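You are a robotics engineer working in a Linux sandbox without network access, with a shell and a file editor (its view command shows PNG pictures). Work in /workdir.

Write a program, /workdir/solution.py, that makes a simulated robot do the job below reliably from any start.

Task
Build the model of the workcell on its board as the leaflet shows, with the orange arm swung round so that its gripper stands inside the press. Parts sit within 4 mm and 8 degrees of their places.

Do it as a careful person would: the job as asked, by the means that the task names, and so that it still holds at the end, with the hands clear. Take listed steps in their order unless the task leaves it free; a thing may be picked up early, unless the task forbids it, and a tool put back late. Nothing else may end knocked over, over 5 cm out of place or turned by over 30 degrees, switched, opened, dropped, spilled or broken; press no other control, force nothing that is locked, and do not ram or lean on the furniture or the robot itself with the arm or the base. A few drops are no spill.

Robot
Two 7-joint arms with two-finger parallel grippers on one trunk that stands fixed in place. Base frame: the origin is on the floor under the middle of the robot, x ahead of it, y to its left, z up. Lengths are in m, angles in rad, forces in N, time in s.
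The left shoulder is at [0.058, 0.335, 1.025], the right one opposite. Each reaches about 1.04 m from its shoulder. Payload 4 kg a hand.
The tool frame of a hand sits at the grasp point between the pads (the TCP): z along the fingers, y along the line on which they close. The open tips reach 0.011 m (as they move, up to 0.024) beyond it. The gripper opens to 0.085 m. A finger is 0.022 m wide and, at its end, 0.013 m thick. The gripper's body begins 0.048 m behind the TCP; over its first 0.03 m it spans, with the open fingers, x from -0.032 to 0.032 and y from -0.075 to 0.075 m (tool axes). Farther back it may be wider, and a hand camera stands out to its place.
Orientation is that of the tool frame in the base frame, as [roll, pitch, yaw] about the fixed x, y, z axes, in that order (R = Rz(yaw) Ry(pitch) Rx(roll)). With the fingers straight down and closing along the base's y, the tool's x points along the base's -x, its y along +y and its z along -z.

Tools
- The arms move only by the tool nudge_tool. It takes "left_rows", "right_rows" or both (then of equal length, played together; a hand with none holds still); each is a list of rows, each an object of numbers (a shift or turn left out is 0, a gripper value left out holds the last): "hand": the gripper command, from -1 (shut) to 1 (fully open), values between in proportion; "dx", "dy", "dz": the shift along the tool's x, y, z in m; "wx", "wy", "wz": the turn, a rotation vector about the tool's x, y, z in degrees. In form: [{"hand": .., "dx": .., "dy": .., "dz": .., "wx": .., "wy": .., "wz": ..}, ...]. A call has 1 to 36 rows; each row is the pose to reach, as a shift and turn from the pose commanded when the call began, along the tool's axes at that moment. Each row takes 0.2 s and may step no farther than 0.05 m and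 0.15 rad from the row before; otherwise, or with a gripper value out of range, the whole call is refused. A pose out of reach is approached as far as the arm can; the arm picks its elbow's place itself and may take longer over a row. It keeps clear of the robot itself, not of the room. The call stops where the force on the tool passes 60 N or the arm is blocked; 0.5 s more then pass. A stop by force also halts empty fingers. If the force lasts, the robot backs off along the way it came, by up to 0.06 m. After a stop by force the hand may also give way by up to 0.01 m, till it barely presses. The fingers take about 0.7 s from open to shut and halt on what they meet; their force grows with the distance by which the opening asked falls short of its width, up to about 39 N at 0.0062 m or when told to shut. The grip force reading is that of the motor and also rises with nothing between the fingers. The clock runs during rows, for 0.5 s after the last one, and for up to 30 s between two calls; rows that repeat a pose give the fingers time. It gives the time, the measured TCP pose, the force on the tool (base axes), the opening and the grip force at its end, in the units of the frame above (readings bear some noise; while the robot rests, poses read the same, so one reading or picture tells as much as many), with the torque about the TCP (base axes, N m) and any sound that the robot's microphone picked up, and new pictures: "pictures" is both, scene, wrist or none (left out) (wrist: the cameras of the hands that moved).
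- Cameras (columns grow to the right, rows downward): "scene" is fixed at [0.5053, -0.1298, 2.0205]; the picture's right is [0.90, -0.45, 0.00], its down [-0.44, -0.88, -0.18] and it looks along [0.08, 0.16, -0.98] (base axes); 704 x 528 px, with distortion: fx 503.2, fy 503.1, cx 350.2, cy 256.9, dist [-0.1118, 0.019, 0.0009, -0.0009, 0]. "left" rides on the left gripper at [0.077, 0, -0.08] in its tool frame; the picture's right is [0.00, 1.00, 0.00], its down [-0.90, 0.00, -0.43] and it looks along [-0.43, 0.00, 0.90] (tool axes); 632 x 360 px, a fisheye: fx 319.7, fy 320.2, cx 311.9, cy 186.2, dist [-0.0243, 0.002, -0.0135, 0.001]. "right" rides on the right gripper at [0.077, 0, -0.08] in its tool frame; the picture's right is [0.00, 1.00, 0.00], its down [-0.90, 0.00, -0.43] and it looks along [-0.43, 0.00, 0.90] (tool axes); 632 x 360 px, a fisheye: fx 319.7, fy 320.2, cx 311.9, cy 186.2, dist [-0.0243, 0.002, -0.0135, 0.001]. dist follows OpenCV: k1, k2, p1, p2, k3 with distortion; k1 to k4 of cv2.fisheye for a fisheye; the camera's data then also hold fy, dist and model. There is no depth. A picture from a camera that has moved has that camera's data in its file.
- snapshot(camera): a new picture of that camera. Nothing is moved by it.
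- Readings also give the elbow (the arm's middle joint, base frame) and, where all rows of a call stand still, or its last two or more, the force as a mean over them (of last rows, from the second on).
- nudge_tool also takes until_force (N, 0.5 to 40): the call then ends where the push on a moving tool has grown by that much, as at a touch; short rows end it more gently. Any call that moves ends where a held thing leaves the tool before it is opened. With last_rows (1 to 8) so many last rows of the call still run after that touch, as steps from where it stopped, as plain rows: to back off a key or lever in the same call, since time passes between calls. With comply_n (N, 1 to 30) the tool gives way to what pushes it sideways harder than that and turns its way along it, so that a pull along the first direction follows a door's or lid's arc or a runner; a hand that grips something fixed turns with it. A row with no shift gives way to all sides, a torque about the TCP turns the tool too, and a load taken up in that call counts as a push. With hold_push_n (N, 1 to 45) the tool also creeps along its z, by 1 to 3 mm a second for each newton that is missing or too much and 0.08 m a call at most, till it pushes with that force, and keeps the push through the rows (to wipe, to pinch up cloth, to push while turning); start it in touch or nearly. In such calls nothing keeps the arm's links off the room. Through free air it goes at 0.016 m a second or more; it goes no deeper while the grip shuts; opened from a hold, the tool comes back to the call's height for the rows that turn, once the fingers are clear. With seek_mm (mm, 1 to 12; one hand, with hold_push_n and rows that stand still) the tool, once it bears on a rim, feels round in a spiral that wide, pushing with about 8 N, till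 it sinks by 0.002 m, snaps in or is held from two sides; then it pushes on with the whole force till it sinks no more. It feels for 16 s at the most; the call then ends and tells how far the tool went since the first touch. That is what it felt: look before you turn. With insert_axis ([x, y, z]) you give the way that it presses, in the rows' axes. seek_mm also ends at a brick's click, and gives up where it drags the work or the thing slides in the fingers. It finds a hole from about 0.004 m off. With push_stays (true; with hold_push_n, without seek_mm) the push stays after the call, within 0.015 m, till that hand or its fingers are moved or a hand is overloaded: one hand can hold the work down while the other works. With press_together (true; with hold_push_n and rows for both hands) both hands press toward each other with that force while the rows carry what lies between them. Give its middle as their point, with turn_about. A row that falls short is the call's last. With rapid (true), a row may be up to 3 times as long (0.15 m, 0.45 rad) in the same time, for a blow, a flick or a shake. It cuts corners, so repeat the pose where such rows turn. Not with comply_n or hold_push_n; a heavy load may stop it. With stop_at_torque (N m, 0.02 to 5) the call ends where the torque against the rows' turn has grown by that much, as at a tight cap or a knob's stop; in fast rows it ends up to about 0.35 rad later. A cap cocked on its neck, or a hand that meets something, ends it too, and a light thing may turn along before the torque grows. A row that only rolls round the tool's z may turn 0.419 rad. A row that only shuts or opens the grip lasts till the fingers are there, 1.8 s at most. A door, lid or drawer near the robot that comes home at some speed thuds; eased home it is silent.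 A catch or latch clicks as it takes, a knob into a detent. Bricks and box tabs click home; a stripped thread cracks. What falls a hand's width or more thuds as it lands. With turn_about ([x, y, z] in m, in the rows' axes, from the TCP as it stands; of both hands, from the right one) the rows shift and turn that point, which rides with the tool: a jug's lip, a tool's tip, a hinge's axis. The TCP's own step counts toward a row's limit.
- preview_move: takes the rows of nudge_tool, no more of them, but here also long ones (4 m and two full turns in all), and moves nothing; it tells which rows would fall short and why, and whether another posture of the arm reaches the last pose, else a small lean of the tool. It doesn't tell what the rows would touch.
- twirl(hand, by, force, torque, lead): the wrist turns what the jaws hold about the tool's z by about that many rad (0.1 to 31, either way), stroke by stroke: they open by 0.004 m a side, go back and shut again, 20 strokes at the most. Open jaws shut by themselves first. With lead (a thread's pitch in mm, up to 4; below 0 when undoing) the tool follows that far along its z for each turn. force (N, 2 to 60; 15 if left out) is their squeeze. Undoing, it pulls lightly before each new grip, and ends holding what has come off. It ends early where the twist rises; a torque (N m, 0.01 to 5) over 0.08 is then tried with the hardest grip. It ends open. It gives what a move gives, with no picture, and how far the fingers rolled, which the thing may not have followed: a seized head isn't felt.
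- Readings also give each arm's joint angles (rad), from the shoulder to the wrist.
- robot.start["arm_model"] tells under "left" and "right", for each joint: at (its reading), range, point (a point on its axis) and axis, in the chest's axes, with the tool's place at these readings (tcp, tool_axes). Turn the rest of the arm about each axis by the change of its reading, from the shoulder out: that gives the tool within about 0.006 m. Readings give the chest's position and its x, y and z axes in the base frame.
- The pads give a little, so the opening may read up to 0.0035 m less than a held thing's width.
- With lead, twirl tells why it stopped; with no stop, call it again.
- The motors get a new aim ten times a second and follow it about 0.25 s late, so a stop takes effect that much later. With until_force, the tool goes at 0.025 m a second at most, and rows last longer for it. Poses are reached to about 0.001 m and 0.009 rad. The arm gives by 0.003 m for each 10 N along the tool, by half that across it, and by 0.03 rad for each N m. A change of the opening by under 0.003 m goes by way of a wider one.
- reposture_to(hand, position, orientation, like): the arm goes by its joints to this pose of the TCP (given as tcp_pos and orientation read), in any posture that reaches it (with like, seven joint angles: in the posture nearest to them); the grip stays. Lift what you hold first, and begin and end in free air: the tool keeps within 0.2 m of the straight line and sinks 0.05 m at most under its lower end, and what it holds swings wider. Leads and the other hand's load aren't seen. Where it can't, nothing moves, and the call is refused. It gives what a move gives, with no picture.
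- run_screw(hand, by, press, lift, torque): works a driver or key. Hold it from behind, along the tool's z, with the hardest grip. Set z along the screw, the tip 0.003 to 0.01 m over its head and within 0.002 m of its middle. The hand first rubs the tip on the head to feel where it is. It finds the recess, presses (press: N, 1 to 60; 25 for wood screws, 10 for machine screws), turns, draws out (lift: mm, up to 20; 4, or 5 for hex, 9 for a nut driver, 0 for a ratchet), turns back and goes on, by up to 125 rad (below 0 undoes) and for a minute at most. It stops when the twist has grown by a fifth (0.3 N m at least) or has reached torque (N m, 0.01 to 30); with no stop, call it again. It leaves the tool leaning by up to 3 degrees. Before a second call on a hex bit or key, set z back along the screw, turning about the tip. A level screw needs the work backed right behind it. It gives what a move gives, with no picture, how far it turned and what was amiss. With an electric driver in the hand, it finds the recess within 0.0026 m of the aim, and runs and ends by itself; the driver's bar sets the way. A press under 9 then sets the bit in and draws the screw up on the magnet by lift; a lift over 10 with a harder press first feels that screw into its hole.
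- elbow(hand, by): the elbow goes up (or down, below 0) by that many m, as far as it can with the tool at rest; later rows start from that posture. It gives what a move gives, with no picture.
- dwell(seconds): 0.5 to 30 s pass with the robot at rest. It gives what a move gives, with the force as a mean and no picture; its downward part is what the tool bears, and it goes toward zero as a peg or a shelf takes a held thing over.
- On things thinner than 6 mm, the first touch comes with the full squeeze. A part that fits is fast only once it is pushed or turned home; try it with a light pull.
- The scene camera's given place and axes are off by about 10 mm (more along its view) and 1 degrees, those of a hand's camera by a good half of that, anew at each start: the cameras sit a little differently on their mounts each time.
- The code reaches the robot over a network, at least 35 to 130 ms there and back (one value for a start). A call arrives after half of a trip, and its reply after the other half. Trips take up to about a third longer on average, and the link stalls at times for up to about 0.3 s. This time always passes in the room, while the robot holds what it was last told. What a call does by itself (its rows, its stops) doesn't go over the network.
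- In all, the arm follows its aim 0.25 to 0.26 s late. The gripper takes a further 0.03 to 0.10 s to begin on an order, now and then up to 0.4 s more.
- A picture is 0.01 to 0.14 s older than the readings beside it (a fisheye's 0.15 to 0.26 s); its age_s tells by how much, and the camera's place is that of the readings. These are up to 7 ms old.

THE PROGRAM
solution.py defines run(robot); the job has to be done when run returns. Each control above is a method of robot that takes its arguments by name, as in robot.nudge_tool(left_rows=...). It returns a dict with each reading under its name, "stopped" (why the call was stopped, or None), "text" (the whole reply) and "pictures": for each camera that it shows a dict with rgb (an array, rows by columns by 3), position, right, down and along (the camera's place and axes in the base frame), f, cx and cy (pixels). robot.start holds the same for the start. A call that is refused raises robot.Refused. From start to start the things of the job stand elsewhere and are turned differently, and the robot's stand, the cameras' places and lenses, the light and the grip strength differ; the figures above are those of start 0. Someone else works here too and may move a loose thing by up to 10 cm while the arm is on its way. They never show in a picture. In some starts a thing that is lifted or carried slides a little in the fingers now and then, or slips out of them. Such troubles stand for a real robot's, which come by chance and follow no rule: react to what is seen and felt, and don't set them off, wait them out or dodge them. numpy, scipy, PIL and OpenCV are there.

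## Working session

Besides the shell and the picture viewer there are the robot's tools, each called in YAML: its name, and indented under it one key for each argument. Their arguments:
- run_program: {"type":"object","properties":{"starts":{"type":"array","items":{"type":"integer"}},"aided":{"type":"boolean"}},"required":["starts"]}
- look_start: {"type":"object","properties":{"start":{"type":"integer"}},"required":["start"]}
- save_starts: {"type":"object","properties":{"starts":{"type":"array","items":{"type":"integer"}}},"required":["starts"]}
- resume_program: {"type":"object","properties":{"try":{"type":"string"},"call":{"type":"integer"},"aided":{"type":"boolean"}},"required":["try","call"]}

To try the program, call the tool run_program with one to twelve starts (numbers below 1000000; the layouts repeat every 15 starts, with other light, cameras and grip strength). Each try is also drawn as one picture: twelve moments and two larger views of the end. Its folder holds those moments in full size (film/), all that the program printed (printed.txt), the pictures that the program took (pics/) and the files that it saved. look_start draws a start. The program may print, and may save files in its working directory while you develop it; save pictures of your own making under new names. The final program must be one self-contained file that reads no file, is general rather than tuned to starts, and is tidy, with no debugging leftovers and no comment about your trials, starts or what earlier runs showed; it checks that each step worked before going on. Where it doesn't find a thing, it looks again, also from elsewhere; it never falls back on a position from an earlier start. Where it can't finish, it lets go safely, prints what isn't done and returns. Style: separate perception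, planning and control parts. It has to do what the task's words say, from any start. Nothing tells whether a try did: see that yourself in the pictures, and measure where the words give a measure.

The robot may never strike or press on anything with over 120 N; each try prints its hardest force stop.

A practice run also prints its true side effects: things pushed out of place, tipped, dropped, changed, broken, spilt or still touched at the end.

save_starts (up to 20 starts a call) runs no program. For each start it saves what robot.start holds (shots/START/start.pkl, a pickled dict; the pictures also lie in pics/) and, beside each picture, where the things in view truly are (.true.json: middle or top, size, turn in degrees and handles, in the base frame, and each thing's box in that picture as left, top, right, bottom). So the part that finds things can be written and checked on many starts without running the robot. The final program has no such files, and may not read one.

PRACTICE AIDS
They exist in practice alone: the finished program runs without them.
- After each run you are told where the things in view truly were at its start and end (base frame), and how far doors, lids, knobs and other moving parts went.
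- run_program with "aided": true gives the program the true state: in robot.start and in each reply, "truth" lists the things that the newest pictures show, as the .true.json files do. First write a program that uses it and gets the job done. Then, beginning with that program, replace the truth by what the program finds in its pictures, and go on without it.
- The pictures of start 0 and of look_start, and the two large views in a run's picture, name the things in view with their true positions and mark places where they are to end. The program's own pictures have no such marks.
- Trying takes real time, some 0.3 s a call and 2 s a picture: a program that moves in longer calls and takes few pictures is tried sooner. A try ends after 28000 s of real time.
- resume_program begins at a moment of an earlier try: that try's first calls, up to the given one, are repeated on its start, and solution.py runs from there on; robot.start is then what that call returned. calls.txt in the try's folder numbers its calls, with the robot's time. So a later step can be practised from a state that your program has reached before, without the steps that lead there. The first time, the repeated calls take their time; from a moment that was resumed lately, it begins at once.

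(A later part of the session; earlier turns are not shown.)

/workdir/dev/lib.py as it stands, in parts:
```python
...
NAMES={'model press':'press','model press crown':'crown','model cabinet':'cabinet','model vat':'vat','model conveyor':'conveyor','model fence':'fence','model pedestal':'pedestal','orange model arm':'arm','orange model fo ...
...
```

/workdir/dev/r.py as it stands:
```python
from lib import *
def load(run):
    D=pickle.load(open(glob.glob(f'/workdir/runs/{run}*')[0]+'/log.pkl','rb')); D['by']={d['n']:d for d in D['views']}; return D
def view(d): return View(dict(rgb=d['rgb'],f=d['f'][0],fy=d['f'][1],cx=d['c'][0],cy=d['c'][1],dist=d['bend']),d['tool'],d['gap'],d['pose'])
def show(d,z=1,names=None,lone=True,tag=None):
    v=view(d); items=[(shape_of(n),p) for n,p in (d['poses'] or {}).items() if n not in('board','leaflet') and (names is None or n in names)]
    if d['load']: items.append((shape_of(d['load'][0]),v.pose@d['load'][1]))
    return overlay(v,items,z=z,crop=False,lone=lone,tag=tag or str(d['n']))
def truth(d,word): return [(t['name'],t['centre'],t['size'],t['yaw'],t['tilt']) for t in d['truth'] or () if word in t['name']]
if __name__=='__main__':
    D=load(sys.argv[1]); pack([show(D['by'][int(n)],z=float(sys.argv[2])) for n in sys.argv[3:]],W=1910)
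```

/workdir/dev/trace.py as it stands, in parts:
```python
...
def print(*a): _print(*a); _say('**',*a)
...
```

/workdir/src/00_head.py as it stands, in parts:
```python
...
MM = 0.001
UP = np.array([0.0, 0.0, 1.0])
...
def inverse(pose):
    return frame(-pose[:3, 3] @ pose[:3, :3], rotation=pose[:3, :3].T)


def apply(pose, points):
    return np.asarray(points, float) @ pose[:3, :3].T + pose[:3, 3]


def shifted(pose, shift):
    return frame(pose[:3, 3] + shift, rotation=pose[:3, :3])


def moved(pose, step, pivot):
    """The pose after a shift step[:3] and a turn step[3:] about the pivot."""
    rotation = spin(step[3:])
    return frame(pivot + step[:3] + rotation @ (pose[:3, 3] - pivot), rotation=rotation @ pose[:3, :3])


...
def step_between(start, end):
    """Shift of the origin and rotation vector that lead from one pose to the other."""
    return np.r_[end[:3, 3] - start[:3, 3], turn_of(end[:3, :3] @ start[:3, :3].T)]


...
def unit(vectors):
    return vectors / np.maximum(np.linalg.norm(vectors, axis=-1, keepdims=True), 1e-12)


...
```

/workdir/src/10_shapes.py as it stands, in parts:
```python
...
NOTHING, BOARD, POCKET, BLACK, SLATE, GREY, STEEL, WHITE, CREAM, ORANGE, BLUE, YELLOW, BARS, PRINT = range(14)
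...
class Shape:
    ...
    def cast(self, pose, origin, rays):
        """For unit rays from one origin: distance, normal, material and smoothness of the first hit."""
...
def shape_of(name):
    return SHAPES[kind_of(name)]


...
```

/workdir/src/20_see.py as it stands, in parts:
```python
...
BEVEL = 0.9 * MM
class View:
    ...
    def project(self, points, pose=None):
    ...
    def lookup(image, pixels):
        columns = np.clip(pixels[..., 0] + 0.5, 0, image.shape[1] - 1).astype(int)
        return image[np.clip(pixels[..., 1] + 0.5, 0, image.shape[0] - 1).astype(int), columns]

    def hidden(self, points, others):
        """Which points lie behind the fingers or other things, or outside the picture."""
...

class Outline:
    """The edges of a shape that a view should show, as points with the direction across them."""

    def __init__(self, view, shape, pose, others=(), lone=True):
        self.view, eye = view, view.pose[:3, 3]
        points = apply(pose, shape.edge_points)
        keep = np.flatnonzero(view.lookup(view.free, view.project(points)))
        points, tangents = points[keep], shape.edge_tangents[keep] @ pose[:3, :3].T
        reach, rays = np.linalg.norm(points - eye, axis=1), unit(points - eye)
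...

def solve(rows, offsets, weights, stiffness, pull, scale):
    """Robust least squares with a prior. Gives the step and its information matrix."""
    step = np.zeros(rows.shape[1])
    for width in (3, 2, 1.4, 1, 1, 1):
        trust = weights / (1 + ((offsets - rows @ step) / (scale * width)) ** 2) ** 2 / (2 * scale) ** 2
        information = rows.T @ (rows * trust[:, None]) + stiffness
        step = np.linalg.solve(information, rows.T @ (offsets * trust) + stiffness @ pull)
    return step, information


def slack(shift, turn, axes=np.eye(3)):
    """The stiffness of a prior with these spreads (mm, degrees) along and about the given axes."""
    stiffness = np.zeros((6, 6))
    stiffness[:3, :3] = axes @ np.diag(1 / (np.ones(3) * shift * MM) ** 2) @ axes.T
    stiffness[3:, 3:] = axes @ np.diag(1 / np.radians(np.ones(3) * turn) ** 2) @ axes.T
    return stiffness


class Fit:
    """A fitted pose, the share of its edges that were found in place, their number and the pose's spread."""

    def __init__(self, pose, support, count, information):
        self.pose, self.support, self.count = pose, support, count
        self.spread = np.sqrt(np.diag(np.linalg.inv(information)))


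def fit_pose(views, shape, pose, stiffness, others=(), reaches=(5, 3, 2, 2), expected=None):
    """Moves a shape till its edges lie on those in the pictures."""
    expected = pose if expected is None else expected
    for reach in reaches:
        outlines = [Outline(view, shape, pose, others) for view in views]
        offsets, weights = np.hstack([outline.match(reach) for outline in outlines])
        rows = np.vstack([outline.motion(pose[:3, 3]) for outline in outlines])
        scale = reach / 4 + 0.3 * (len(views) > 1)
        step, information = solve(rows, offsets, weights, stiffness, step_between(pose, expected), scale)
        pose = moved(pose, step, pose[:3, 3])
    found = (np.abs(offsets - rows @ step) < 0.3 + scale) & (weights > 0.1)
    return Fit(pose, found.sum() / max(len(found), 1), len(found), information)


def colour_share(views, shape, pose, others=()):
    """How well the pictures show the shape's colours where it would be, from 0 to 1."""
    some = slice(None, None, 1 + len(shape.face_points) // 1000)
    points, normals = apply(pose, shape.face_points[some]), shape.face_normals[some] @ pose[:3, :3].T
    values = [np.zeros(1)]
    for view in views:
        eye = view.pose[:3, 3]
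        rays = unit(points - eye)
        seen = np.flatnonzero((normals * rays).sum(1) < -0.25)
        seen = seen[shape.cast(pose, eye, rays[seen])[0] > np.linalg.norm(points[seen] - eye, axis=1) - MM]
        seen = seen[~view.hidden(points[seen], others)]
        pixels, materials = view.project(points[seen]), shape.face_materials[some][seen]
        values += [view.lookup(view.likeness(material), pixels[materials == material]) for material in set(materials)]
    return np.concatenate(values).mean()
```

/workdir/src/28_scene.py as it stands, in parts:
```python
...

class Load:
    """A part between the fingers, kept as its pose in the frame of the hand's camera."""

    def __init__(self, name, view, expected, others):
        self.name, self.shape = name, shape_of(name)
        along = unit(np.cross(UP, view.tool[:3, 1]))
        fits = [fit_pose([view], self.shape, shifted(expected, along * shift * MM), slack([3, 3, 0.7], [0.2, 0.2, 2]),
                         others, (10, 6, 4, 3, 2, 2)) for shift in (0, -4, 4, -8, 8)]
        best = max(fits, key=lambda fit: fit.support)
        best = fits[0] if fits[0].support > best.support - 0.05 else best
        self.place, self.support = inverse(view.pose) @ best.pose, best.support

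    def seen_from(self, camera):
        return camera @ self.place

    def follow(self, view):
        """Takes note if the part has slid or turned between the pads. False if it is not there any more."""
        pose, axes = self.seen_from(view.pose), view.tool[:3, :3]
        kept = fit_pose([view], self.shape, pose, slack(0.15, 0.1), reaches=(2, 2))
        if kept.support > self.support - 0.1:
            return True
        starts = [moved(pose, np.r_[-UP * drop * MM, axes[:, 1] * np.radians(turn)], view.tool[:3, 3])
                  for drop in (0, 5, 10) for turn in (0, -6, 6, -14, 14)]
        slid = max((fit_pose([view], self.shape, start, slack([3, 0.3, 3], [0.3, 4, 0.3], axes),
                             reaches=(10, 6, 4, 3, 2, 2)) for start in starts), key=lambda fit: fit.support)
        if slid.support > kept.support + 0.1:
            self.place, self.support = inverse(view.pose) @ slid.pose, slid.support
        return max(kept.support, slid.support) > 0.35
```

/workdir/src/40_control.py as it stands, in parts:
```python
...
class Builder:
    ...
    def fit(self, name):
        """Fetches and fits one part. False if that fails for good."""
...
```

```bash
cd /workdir/dev && cat > u2.py <<'E'
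from r import *
for run in sys.argv[1:]:
    D=load(run); print(run); last=None
    for d in D['views']:
        row={NAMES[t['name']]:(t['centre'],t['yaw'],t['tilt']) for t in d['truth'] or () if NAMES.get(t['name']) in('pedestal','arm','forearm','gripper','press') and abs(t['centre'][0]-.64)<.012 and 0.06<t['centre'][1]<.25}
        s=' '.join(f"{k[:4]} {v[0][0]*1e3:.0f},{v[0][1]*1e3:.0f},{v[0][2]*1e3:.0f} y{v[1]:.0f} t{v[2]}" for k,v in sorted(row.items()))
        if 'arm' in row and s!=last: print(d['n'],s); last=s
    print([(t['name'],t['size']) for t in D['views'][3]['truth']])
E
python u2.py 011_start0 011_start3 011_start5 | cut -c1-260
```

```text
011_start0
187 arm 641,78,839 y-90 t0 pede 640,75,767 y-90 t0 pres 641,238,806 y-90 t0
190 arm 640,77,828 y-91 t0 pede 640,75,767 y-90 t0 pres 641,238,806 y-90 t0
196 arm 640,78,805 y-91 t0 pede 640,75,767 y-90 t0 pres 641,238,806 y-90 t0
210 arm 640,78,805 y-91 t0 fore 640,130,863 y-90 t0 pede 640,75,767 y-90 t0 pres 641,238,806 y-90 t0
213 arm 640,78,805 y-91 t0 fore 640,129,853 y-90 t0 pede 640,75,767 y-90 t0 pres 641,238,806 y-90 t0
219 arm 640,78,806 y-91 t1 fore 641,130,833 y-91 t3 pede 640,75,767 y-90 t0 pres 641,238,806 y-90 t0
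232 arm 640,78,806 y-91 t1 fore 641,130,833 y-91 t3 grip 642,219,863 y-90 t1 pede 640,75,767 y-90 t0 pres 641,238,806 y-90 t0
235 arm 640,78,806 y-91 t1 fore 641,130,833 y-91 t3 grip 643,218,852 y-90 t1 pede 640,75,767 y-90 t0 pres 641,238,806 y-90 t0
240 arm 640,79,806 y-91 t2 fore 641,131,832 y-91 t4 grip 643,219,828 y-91 t5 pede 640,75,767 y-90 t0 pres 641,238,806 y-90 t0
[('model press', [0.054, 0.076, 0.121]), ('model press crown', [0.054, 0.08, 0.02]), ('model cabinet', [0.024, 0.052, 0.04]), ('model vat', [0.05, 0.06, 0.098]), ('model conveyor', [0.042, 0.181, 0.054]), ('model fence', [0.09, 0.014, 0.1]), ('model fence', [0
011_start3
230 arm 638,77,839 y-91 t0 pede 639,75,767 y-90 t0 pres 638,238,806 y-90 t0
233 arm 639,77,829 y-90 t0 pede 639,75,767 y-90 t0 pres 638,238,806 y-90 t0
238 arm 639,77,805 y-90 t0 pede 639,75,767 y-90 t0 pres 638,238,806 y-90 t0
252 arm 639,77,805 y-90 t0 fore 638,128,864 y-90 t0 pede 639,75,767 y-90 t0 pres 638,238,806 y-90 t0
255 arm 639,77,805 y-90 t0 fore 638,127,852 y-90 t0 pede 639,75,767 y-90 t0 pres 638,238,806 y-90 t0
258 arm 639,77,805 y-90 t0 fore 638,130,852 y-90 t0 pede 639,75,767 y-90 t0 pres 638,238,806 y-90 t0
263 arm 639,77,806 y-89 t1 fore 639,128,849 y-89 t0 pede 639,75,767 y-90 t0 pres 638,238,806 y-90 t0
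266 arm 639,78,805 y-89 t0 fore 638,128,850 y-89 t1 pede 639,75,767 y-90 t0 pres 638,238,806 y-90 t0
272 arm 639,78,806 y-89 t2 fore 639,130,833 y-89 t3 pede 639,75,767 y-90 t0 pres 638,238,806 y-90 t0
285 arm 639,78,806 y-89 t2 fore 639,130,833 y-89 t3 grip 639,220,863 y-90 t0 pede 639,75,767 y-90 t0 pres 638,238,806 y-90 t0
288 arm 639,78,806 y-89 t2 fore 639,130,833 y-89 t3 grip 637,218,851 y-89 t0 pede 639,75,767 y-90 t0 pres 638,238,806 y-90 t0
293 arm 639,78,806 y-90 t2 fore 639,131,832 y-90 t4 grip 638,219,828 y-90 t5 pede 639,75,767 y-90 t0 pres 638,238,806 y-90 t0
314 arm 639,78,806 y-90 t2 fore 639,131,832 y-90 t4 grip 639,219,828 y-90 t5 pede 639,75,767 y-90 t0 pres 638,238,806 y-90 t0
[('model press', [0.054, 0.076, 0.121]), ('model press crown', [0.054, 0.08, 0.02]), ('model cabinet', [0.024, 0.052, 0.04]), ('model vat', [0.05, 0.06, 0.098]), ('model conveyor', [0.042, 0.181, 0.054]), ('model fence', [0.09, 0.014, 0.1]), ('model fence', [0
011_start5
201 arm 639,78,840 y-89 t0 pede 640,75,767 y-90 t0 pres 640,238,806 y-90 t0
204 arm 640,78,830 y-89 t0 pede 640,75,767 y-90 t0 pres 640,238,806 y-90 t0
209 arm 640,77,805 y-89 t0 pede 640,75,767 y-90 t0 pres 640,238,806 y-90 t0
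223 arm 640,77,805 y-89 t0 fore 639,129,864 y-90 t0 pede 640,75,767 y-90 t0 pres 640,238,806 y-90 t0
226 arm 640,77,805 y-89 t0 fore 640,129,852 y-90 t3 pede 640,75,767 y-90 t0 pres 640,238,806 y-90 t0
231 arm 640,78,806 y-89 t1 fore 639,130,833 y-89 t3 pede 640,75,767 y-90 t0 pres 640,238,806 y-90 t0
244 arm 640,78,806 y-89 t1 fore 639,130,833 y-89 t3 grip 639,218,863 y-90 t0 pede 640,75,767 y-90 t0 pres 640,238,806 y-90 t0
247 arm 640,78,806 y-89 t1 fore 639,130,833 y-89 t3 grip 637,218,853 y-90 t0 pede 640,75,767 y-90 t0 pres 640,238,806 y-90 t0
252 arm 640,78,806 y-89 t2 fore 639,130,832 y-89 t3 grip 637,218,828 y-89 t5 pede 640,75,767 y-90 t0 pres 640,238,806 y-90 t0
[('model press', [0.054, 0.076, 0.121]), ('model press crown', [0.054, 0.08, 0.02]), ('model cabinet', [0.024, 0.052, 0.04]), ('model vat', [0.05, 0.06, 0.098]), ('model conveyor', [0.042, 0.181, 0.054]), ('model fence', [0.09, 0.014, 0.1]), ('model fence', [0
```

```bash
cd /workdir && cp -r src src_bak011 && python - <<'E'
import re
p='src/20_see.py'; s=open(p).read()
a=s.index('class Outline:'); b=s.index('def solve(')
new='''class Edges:
    """Points on edges as a view should show them, each with the direction across its edge in the picture."""

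    def __init__(self, view, points, sideways, trust, rise=0):
        self.view, self.points, self.sideways, self.trust = view, points, sideways, trust
        self.rise, self.pixels = rise * np.ones(len(points)), view.project(points)
        along = view.project(points + np.cross(sideways, unit(points - view.pose[:3, 3])) * 0.1 * MM) - self.pixels
        self.across = unit(along[:, ::-1] * [-1, 1])
        self.across *= np.sign(((view.project(points + sideways * 0.1 * MM) - self.pixels) * self.across).sum(1))[:, None]

    def match(self, reach):
        """How far across each point the picture has its edge (pixels), and a weight for that."""
        steps = np.arange(-reach - 1, reach + 1.01, 0.5)
        if not len(self.points):
            return np.zeros(0), np.zeros(0)
        along = self.across[:, ::-1] * [1, -1]
        line = self.pixels[:, None] + self.across[:, None] * steps[:, None]
        profile = 0
        for side in (-1, 0, 1):
            spots = (line + side * along[:, None]).astype(np.float32)
            profile = profile + cv2.remap(self.view.smooth, spots[..., 0], spots[..., 1], cv2.INTER_CUBIC) / 3
        slope = profile[:, 2:] - profile[:, :-2]
        strength = np.sqrt((slope ** 2).mean(2)) * (slope[..., 2] * self.rise[:, None] >= 0)
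        before, here, after = strength[:, :-2], strength[:, 1:-1], strength[:, 2:]
        merit = np.where((here >= before) & (here > after), here, 0) * np.exp(-0.5 * (steps[2:-2] / reach) ** 2)
        rows, best = np.arange(len(merit)), merit.argmax(1)
        before, here, after = before[rows, best], here[rows, best], after[rows, best]
        offset = steps[2:-2][best] + 0.25 * (after - before) / np.maximum(2 * here - before - after, 1e-6)
        weight = np.clip((here - 2.5) / 8, 0, 1) * (merit[rows, best] > 0) * self.trust
        return np.where(weight > 0, offset, 0), weight

    def motion(self, pivot):
        """Pixels across the edges for each unit of shift, and of turn about the pivot."""
        shift = np.stack([((self.view.project(self.points + 1e-5 * axis) - self.pixels) * self.across).sum(1)
                          for axis in np.eye(3)], axis=1) / 1e-5
        return np.c_[shift, np.cross(self.points - pivot, shift)]


def edges_of(view, shape, pose, others=(), lone=True):
    """The edges of a shape that a view should show; if lone, only those with no other edge close beside them."""
    eye, points = view.pose[:3, 3], apply(pose, shape.edge_points)
    keep = view.lookup(view.free, view.project(points))
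    points, tangents = points[keep], shape.edge_tangents[keep] @ pose[:3, :3].T
    reach, rays = np.linalg.norm(points - eye, axis=1), unit(points - eye)
    sideways = np.cross(rays, tangents)
    good, sideways = np.linalg.norm(sideways, axis=1) > 0.3, unit(sideways)
    probes = unit(rays + sideways * (np.array([-2.4, -0.4, 0.4, 2.4]) / view.focal[0])[:, None, None])
    distance, normal, material, smooth = [
        values.reshape(4, len(points), *values.shape[1:]) for values in shape.cast(pose, eye, probes.reshape(-1, 3))]
    distance = np.minimum(distance, 9.0)

    def differ(a, b):
        bent = (normal[a] * normal[b]).sum(1) < np.where(smooth[a] & smooth[b], 0.3, 0.9)
        spot = probes[b] * distance[b, :, None] - probes[a] * distance[a, :, None]
        apart = np.abs((spot * normal[a]).sum(1)) > 3 * MM
        return (material[a] != material[b]) | ((material[a] != NOTHING) & (bent | apart))

    good &= differ(1, 2) & (np.abs(np.minimum(distance[1], distance[2]) - reach) < 1.5 * MM)
    if lone:
        good &= ~differ(0, 1) & ~differ(2, 3)
    for side in (-4, 4):
        good[good] = ~view.hidden(points[good] + sideways[good] * (side * reach[good] / view.focal[0])[:, None], others)
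    # Edges are rounded and lit from above, so the line between a top and a side shows a little down the side.
    crease = (np.abs(distance[1:3] - reach) < 3 * MM).all(0) & (((normal[2] - normal[1]) * sideways).sum(1) > 0.2)
    upper = np.where(normal[1][:, 2:] > normal[2][:, 2:], normal[1], normal[2])
    points = points - BEVEL * upper * (crease * np.abs(normal[1][:, 2] - normal[2][:, 2]))[:, None]
    blue = np.select([material == WHITE, np.isin(material, (YELLOW, POCKET))], [1, -1], 0)
    rise = (blue[2] - blue[1]) * (material[1:3] == BOARD).any(0)
    return Edges(view, points[good], sideways[good], np.where(crease, 0.5, 1.0)[good], rise[good])


'''
s=s[:a]+new+s[b:]
a=s.index('class Fit:'); b=s.index('def colour_share')
new='''class Fit:
    """A fitted pose, which of its edge points were found in place, and the pose's spread."""

    def __init__(self, pose, found, information):
        self.pose, self.found, self.count = pose, found, len(found)
        self.support = found.sum() / max(self.count, 1)
        self.spread = np.sqrt(np.diag(np.linalg.inv(information)))


def fit_edges(edges_at, pose, stiffness, reaches):
    """Moves a pose till its edges, which a function lists view by view, lie on those in the pictures."""
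    expected = pose
    for reach in reaches:
        by_view = edges_at(pose)
        offsets, weights = np.hstack([edges.match(reach) for edges in by_view])
        rows = np.vstack([edges.motion(pose[:3, 3]) for edges in by_view])
        scale = reach / 4 + 0.3 * (len(by_view) > 1)
        step, information = solve(rows, offsets, weights, stiffness, step_between(pose, expected), scale)
        pose = moved(pose, step, pose[:3, 3])
    return Fit(pose, (np.abs(offsets - rows @ step) < 0.3 + scale) & (weights > 0.1), information)


def fit_pose(views, shape, pose, stiffness, others=(), reaches=(5, 3, 2, 2)):
    return fit_edges(lambda now: [edges_of(view, shape, now, others) for view in views], pose, stiffness, reaches)


'''
s=s[:a]+new+s[b:]
open(p,'w').write(s)

p='src/28_scene.py'; s=open(p).read()
a=s.index('class Load:')
new='''class Load:
    """A part between the fingers, kept as its pose in the frame of the hand's camera.

    The edges in the first picture serve as marks, by which later pictures show whether the part has slid."""

    def __init__(self, name, view, expected, others):
        self.name, self.shape = name, shape_of(name)
        along = unit(np.cross(UP, view.tool[:3, 1]))
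        fits = [fit_pose([view], self.shape, shifted(expected, along * shift * MM), slack([3, 3, 0.7], [0.2, 0.2, 2]),
                         others, (10, 6, 4, 3, 2, 2)) for shift in (0, -4, 4, -8, 8)]
        best = max(fits, key=lambda fit: fit.support)
        best = fits[0] if fits[0].support > best.support - 0.05 else best
        self.place, self.support = inverse(view.pose) @ best.pose, best.support
        edges = edges_of(view, self.shape, best.pose, others, lone=False)
        offsets, weights = edges.match(2)
        ranges = np.linalg.norm(edges.points - view.pose[:3, 3], axis=1)
        marks = edges.points + edges.sideways * (offsets * ranges / view.focal[0])[:, None]
        keep = weights > 0.25
        self.marks = apply(inverse(best.pose), marks[keep])
        self.sideways, self.telling = edges.sideways[keep] @ best.pose[:3, :3], np.abs(edges.across[keep, 1]) > 0.5

    def seen_from(self, camera):
        return camera @ self.place

    def follow(self, view):
        """Takes note if the part has slid or turned between the pads. False if it is not there any more."""
        def marks_at(pose):
            return [Edges(view, apply(pose, self.marks), self.sideways @ pose[:3, :3].T, 1.0)]

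        pose, axes = self.seen_from(view.pose), view.tool[:3, :3]
        kept = fit_edges(marks_at, pose, slack(0.15, 0.1), (2, 2))
        if kept.found[self.telling].mean() > 0.75:
            return True
        starts = [moved(pose, np.r_[axes @ [x * MM, 0, z * MM], axes[:, 1] * np.radians(turn)], view.tool[:3, 3])
                  for x in (0, -5, 5) for z in (0, 4, 8, 12) for turn in (0, -4, 4, -8, 8, -13, 13, -19, 19)]
        fits = [fit_edges(marks_at, start, slack([3, 0.3, 3], [0.3, 3, 0.3], axes), (8, 5, 3, 2, 2)) for start in starts]
        slid = max(fits, key=lambda fit: fit.found.sum() - 100 * np.linalg.norm(step_between(pose, fit.pose)[:3]))
        if slid.found.sum() > kept.found.sum() + 0.2 * self.telling.sum() + 3:
            self.place = inverse(view.pose) @ slid.pose
        return max(kept.support, slid.support) > 0.4
'''
s=s[:a]+new
open(p,'w').write(s)
p='dev/lib.py'; s=open(p).read(); s=s.replace('Outline(view','edges_of(view'); open(p,'w').write(s)
E
cat > dev/u3.py <<'E'
from r import *
import copy
rng=np.random.default_rng(0)
def episodes(run):
    D=load(run); V=D['views']
    for i,d in enumerate(V):
        if d['load'] and not V[i-1]['load']:
            name,place=d['load']; ref=V[i-1]; later=[]
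            for e in V[i:]:
                if not e['load']: break
                later.append(e)
            yield name,ref,place,later
def fresh(d,D_mount):
    v=view(d); v.pose=d['tool']@D_mount; return v
if __name__=='__main__':
  for run in sys.argv[1:]:
    M=load(run)['mounts']
    for name,ref,place,later in episodes(run):
        v=fresh(ref,M[ref['side']]); L=Load(name,v,v.pose@place,[]); out=[]; errs=[]
        for e in later[:3]:
            w=fresh(e,M[e['side']]); p0=L.place.copy(); P=L.seen_from(w.pose)
            k=fit_edges(lambda p:[Edges(w,apply(p,L.marks),L.sideways@p[:3,:3].T,1.)],P,slack(.15,.1),(2,2))
            ok=L.follow(w); s=step_between(p0,L.place)
            out.append(f"{k.support:.2f}/{k.found[L.telling].mean():.2f}"+('' if ok else 'GONE')+(f" SLID{np.linalg.norm(s[:3])*1e3:.1f}" if np.abs(s).max()>1e-9 else '')); L.place=p0
        w=fresh(later[0],M[ref['side']]); P=L.seen_from(w.pose); ax=w.tool[:3,:3]; t=time.time()
        for k in range(8):
            K=copy.copy(L); sl=np.r_[ax@[rng.normal()*1.5e-3,0,-rng.uniform(0,8e-3)],ax[:,1]*np.radians(rng.normal()*6)]
            K.place=inverse(w.pose)@moved(P,sl,w.tool[:3,3]); K.follow(w); s=step_between(P,K.seen_from(w.pose)); errs.append(f"{np.linalg.norm(s[:3])*1e3:.1f}/{np.degrees(np.linalg.norm(s[3:])):.1f}")
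        print(f"{name:11s} n{len(L.marks)}/{L.telling.sum()}",' '.join(out),'|',' '.join(errs),f'{(time.time()-t)/8:.1f}s')
E
cd dev && python u3.py 011_start5 011_start0 011_start3
```

```text
conveyor    n419/117 0.94/0.93 0.94/0.91 | 0.0/0.1 0.0/0.1 0.0/0.1 0.0/0.1 0.0/0.1 0.0/0.1 0.0/0.1 0.0/0.1 1.0s
press       n228/142 0.82/0.85 0.76/0.75 0.85/0.92 | 0.1/0.1 0.1/0.1 0.1/0.1 0.1/0.1 0.1/0.1 0.1/0.1 0.0/0.1 0.1/0.1 0.7s
vat         n90/64 0.99/1.00 0.97/0.97 | 0.1/0.0 0.1/0.0 0.1/0.0 0.1/0.0 0.1/0.0 0.1/0.0 0.2/0.1 0.1/0.1 0.5s
right fence n130/12 0.59/0.83 0.55/0.92 | 5.5/2.6 7.9/4.0 24.7/19.5 37.9/27.4 7.9/3.8 5.7/5.2 3.6/2.9 20.4/15.1 0.6s
left fence  n37/12 0.62/1.00 0.54/1.00 0.54/0.00 SLID7.0 | 7.7/0.1 5.1/0.2 4.0/0.1 2.6/0.2 1.7/3.8 5.3/0.2 4.8/3.5 3.7/0.2 0.3s
pedestal    n137/72 0.91/0.83 0.89/0.82 | 0.4/0.1 0.4/0.2 0.4/0.2 0.5/0.1 0.4/0.2 0.4/0.1 0.5/0.1 0.5/0.1 0.5s
arm         n115/73 0.83/0.75 0.84/0.75 | 0.4/0.1 0.2/0.1 0.5/0.2 0.2/0.2 0.4/0.1 0.3/0.1 0.2/0.1 0.4/0.1 0.5s
forearm     n236/78 0.76/0.79 0.79/0.78 | 0.1/0.4 0.1/0.3 0.1/0.4 0.1/0.4 0.1/0.4 0.1/0.3 0.1/0.3 0.1/0.4 0.7s
gripper     n300/161 0.97/0.97 0.97/0.98 | 0.5/0.3 0.3/0.1 0.6/0.4 0.6/0.5 0.5/0.4 0.5/0.4 0.5/0.3 0.3/0.1 0.9s
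conveyor    n313/76 0.99/0.99 0.99/0.99 | 0.1/0.0 0.0/0.0 0.1/0.0 0.0/0.0 0.1/0.0 0.1/0.0 0.1/0.0 0.1/0.0 0.8s
press       n241/152 0.90/0.89 0.90/0.90 | 0.1/0.1 0.1/0.1 0.1/0.1 0.1/0.1 0.1/0.1 0.1/0.1 0.1/0.1 0.1/0.1 0.7s
vat         n114/80 0.96/0.95 0.92/0.93 | 0.2/0.0 0.1/0.1 0.2/0.0 0.2/0.0 0.2/0.0 0.2/0.0 0.2/0.0 0.2/0.0 0.5s
right fence n175/10 0.89/0.90 0.91/0.90 0.90/0.90 | 0.2/0.2 1.0/0.2 5.6/0.9 1.7/0.1 1.0/0.1 1.4/0.1 4.1/0.9 1.4/0.1 0.6s
left fence  n35/11 0.86/0.91 0.94/0.91 | 1.2/0.1 0.6/0.0 0.1/0.0 1.3/0.0 0.7/0.0 0.1/0.1 4.0/0.1 1.0/0.0 0.4s
pedestal    n135/73 0.81/0.70 0.84/0.75 | 0.2/0.4 0.1/0.3 0.2/0.3 0.1/0.2 0.1/0.2 0.2/0.2 0.2/0.3 0.2/0.3 0.6s
arm         n123/79 0.89/0.84 0.88/0.82 | 0.2/0.2 0.2/0.1 0.2/0.1 0.2/0.1 0.3/0.1 0.2/0.1 0.4/0.1 0.3/0.1 0.7s
forearm     n226/79 0.83/0.86 0.82/0.89 | 0.2/0.3 0.1/0.1 0.1/0.1 0.2/0.3 0.1/0.1 0.1/0.1 0.1/0.1 0.1/0.1 1.0s
gripper     n329/162 0.95/0.91 0.99/0.98 | 0.8/0.7 1.1/1.0 0.7/0.6 1.1/1.0 0.8/0.7 1.0/0.9 0.9/0.8 1.0/0.8 1.1s
conveyor    n461/132 0.97/0.99 0.97/0.99 0.97/0.99 | 0.1/0.1 0.1/0.1 0.1/0.1 0.1/0.1 0.1/0.1 0.1/0.1 0.1/0.1 0.1/0.1 1.5s
press       n222/124 0.88/0.90 0.89/0.93 | 0.2/0.1 0.2/0.1 0.2/0.1 0.2/0.1 0.2/0.1 0.2/0.1 0.2/0.1 0.3/0.1 0.9s
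vat         n99/97 0.85/0.86 0.76/0.76 | 0.6/0.1 0.7/0.1 0.3/0.1 0.6/0.1 0.4/0.1 0.2/0.1 0.4/0.1 0.6/0.1 0.8s
right fence n123/13 0.45/0.69 SLID25.6 0.52/1.00 | 12.4/10.7 18.2/15.0 26.2/18.2 28.5/22.3 27.3/21.3 4.1/0.3 7.0/0.7 25.3/18.6 0.8s
left fence  n73/13 0.68/1.00 0.81/0.69 0.75/0.62 SLID7.4 | 12.4/1.1 4.8/0.2 11.0/5.3 13.3/6.7 1.1/0.1 14.1/3.2 12.5/2.9 1.7/0.1 0.5s
left fence  n7/3 0.57/1.00 0.71/1.00 0.57/1.00 | 1.6/3.5 12.8/5.0 8.0/2.0 9.3/6.1 7.0/2.2 3.8/3.7 6.6/0.6 10.3/2.3 0.4s
pedestal    n107/74 0.70/0.80 0.67/0.76 | 0.1/0.1 0.2/0.1 0.3/0.1 0.0/0.3 0.2/0.1 0.3/0.1 0.0/0.2 0.2/0.1 0.7s
arm         n134/88 0.90/0.90 0.92/0.89 | 0.5/0.1 0.8/0.1 0.9/0.1 1.0/0.0 0.7/0.1 0.7/0.1 0.5/0.1 0.5/0.1 0.7s
forearm     n198/74 0.82/0.91 0.86/0.97 0.86/0.96 | 0.1/0.2 0.1/0.2 0.1/0.3 0.1/0.2 0.1/0.2 0.1/0.2 0.2/0.2 0.1/0.2 0.8s
gripper     n320/159 0.98/0.99 0.91/0.92 | 0.4/0.6 0.2/0.4 0.0/0.3 0.2/0.1 0.1/0.2 0.5/0.2 0.2/0.1 0.1/0.2 1.1s
crown       n269/147 0.91/0.97 0.93/0.99 | 0.2/0.2 0.2/0.1 0.3/0.2 0.2/0.1 0.2/0.2 0.2/0.2 0.2/0.2 0.2/0.2 0.9s
cabinet     n80/39 0.82/0.85 0.81/0.90 | 0.1/0.2 0.4/0.1 0.4/0.1 0.4/0.0 0.4/0.0 0.4/0.0 0.3/0.1 0.5/0.0 0.5s
```

```bash
cd /workdir && python - <<'E'
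import json,glob,collections
Y=collections.defaultdict(list); names=set()
for s in range(15):
    f=glob.glob(f'/workdir/shots/{s}/**/*scene*.true.json',recursive=True)
    T=json.load(open(f[0])); T=T if isinstance(T,list) else T.get('things',T)
    for t in T: Y[t['name']].append(int((t['yaw']+90+180)%360-180))
for k,v in Y.items(): print(k,v)
E
```

```text
model press [8, -9, -3, -27, -12, -7, 31, -31, 33, 15, 5, -32, 22, 17, 26]
model press crown [35, 15, 8, -30, -10, 18, 34, 8, -2, 4, 4, -14, -25, -12, 5]
model cabinet [29, -17, -15, 2, 3, -7, 1, 27, 9, 10, 17, -4, -34, 5, 10]
model vat [14, 1, -14, -38, -10, 4, 23, -13, -8, -3, -26, -14, 7, 9, -12]
model conveyor [-15, -21, -8, 17, 20, 26, 21, 4, -17, -26, -2, -26, -4, 31, 11]
model fence [-7, 12, -3, 15, -13, 0, 13, -7, -30, 2, -27, -25, 31, -15, 29, -23, -12, 24, -3, -27, 2, 36, 14, -1, 3, 27, -4, 17, -34, -3]
model pedestal [2, 15, 35, -10, -7, 8, 36, -11, -9, 5, 10, 2, -5, 4, -1]
orange model arm [22, 20, 2, 10, 14, -24, -18, 5, -6, 15, 32, -10, -11, 20, 24]
orange model forearm [16, 18, -6, -8, 8, -24, 26, -2, 6, 2, 29, -5, -23, -12, -5]
model gripper [11, 18, -2, 8, -3, 9, 20, -12, 2, -1, 17, 27, 23, 0, 2]
layout board [0, 0, 0, 0, 0, 0, 0, 0, 0, 0, 0, 0, 0, 0]
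```

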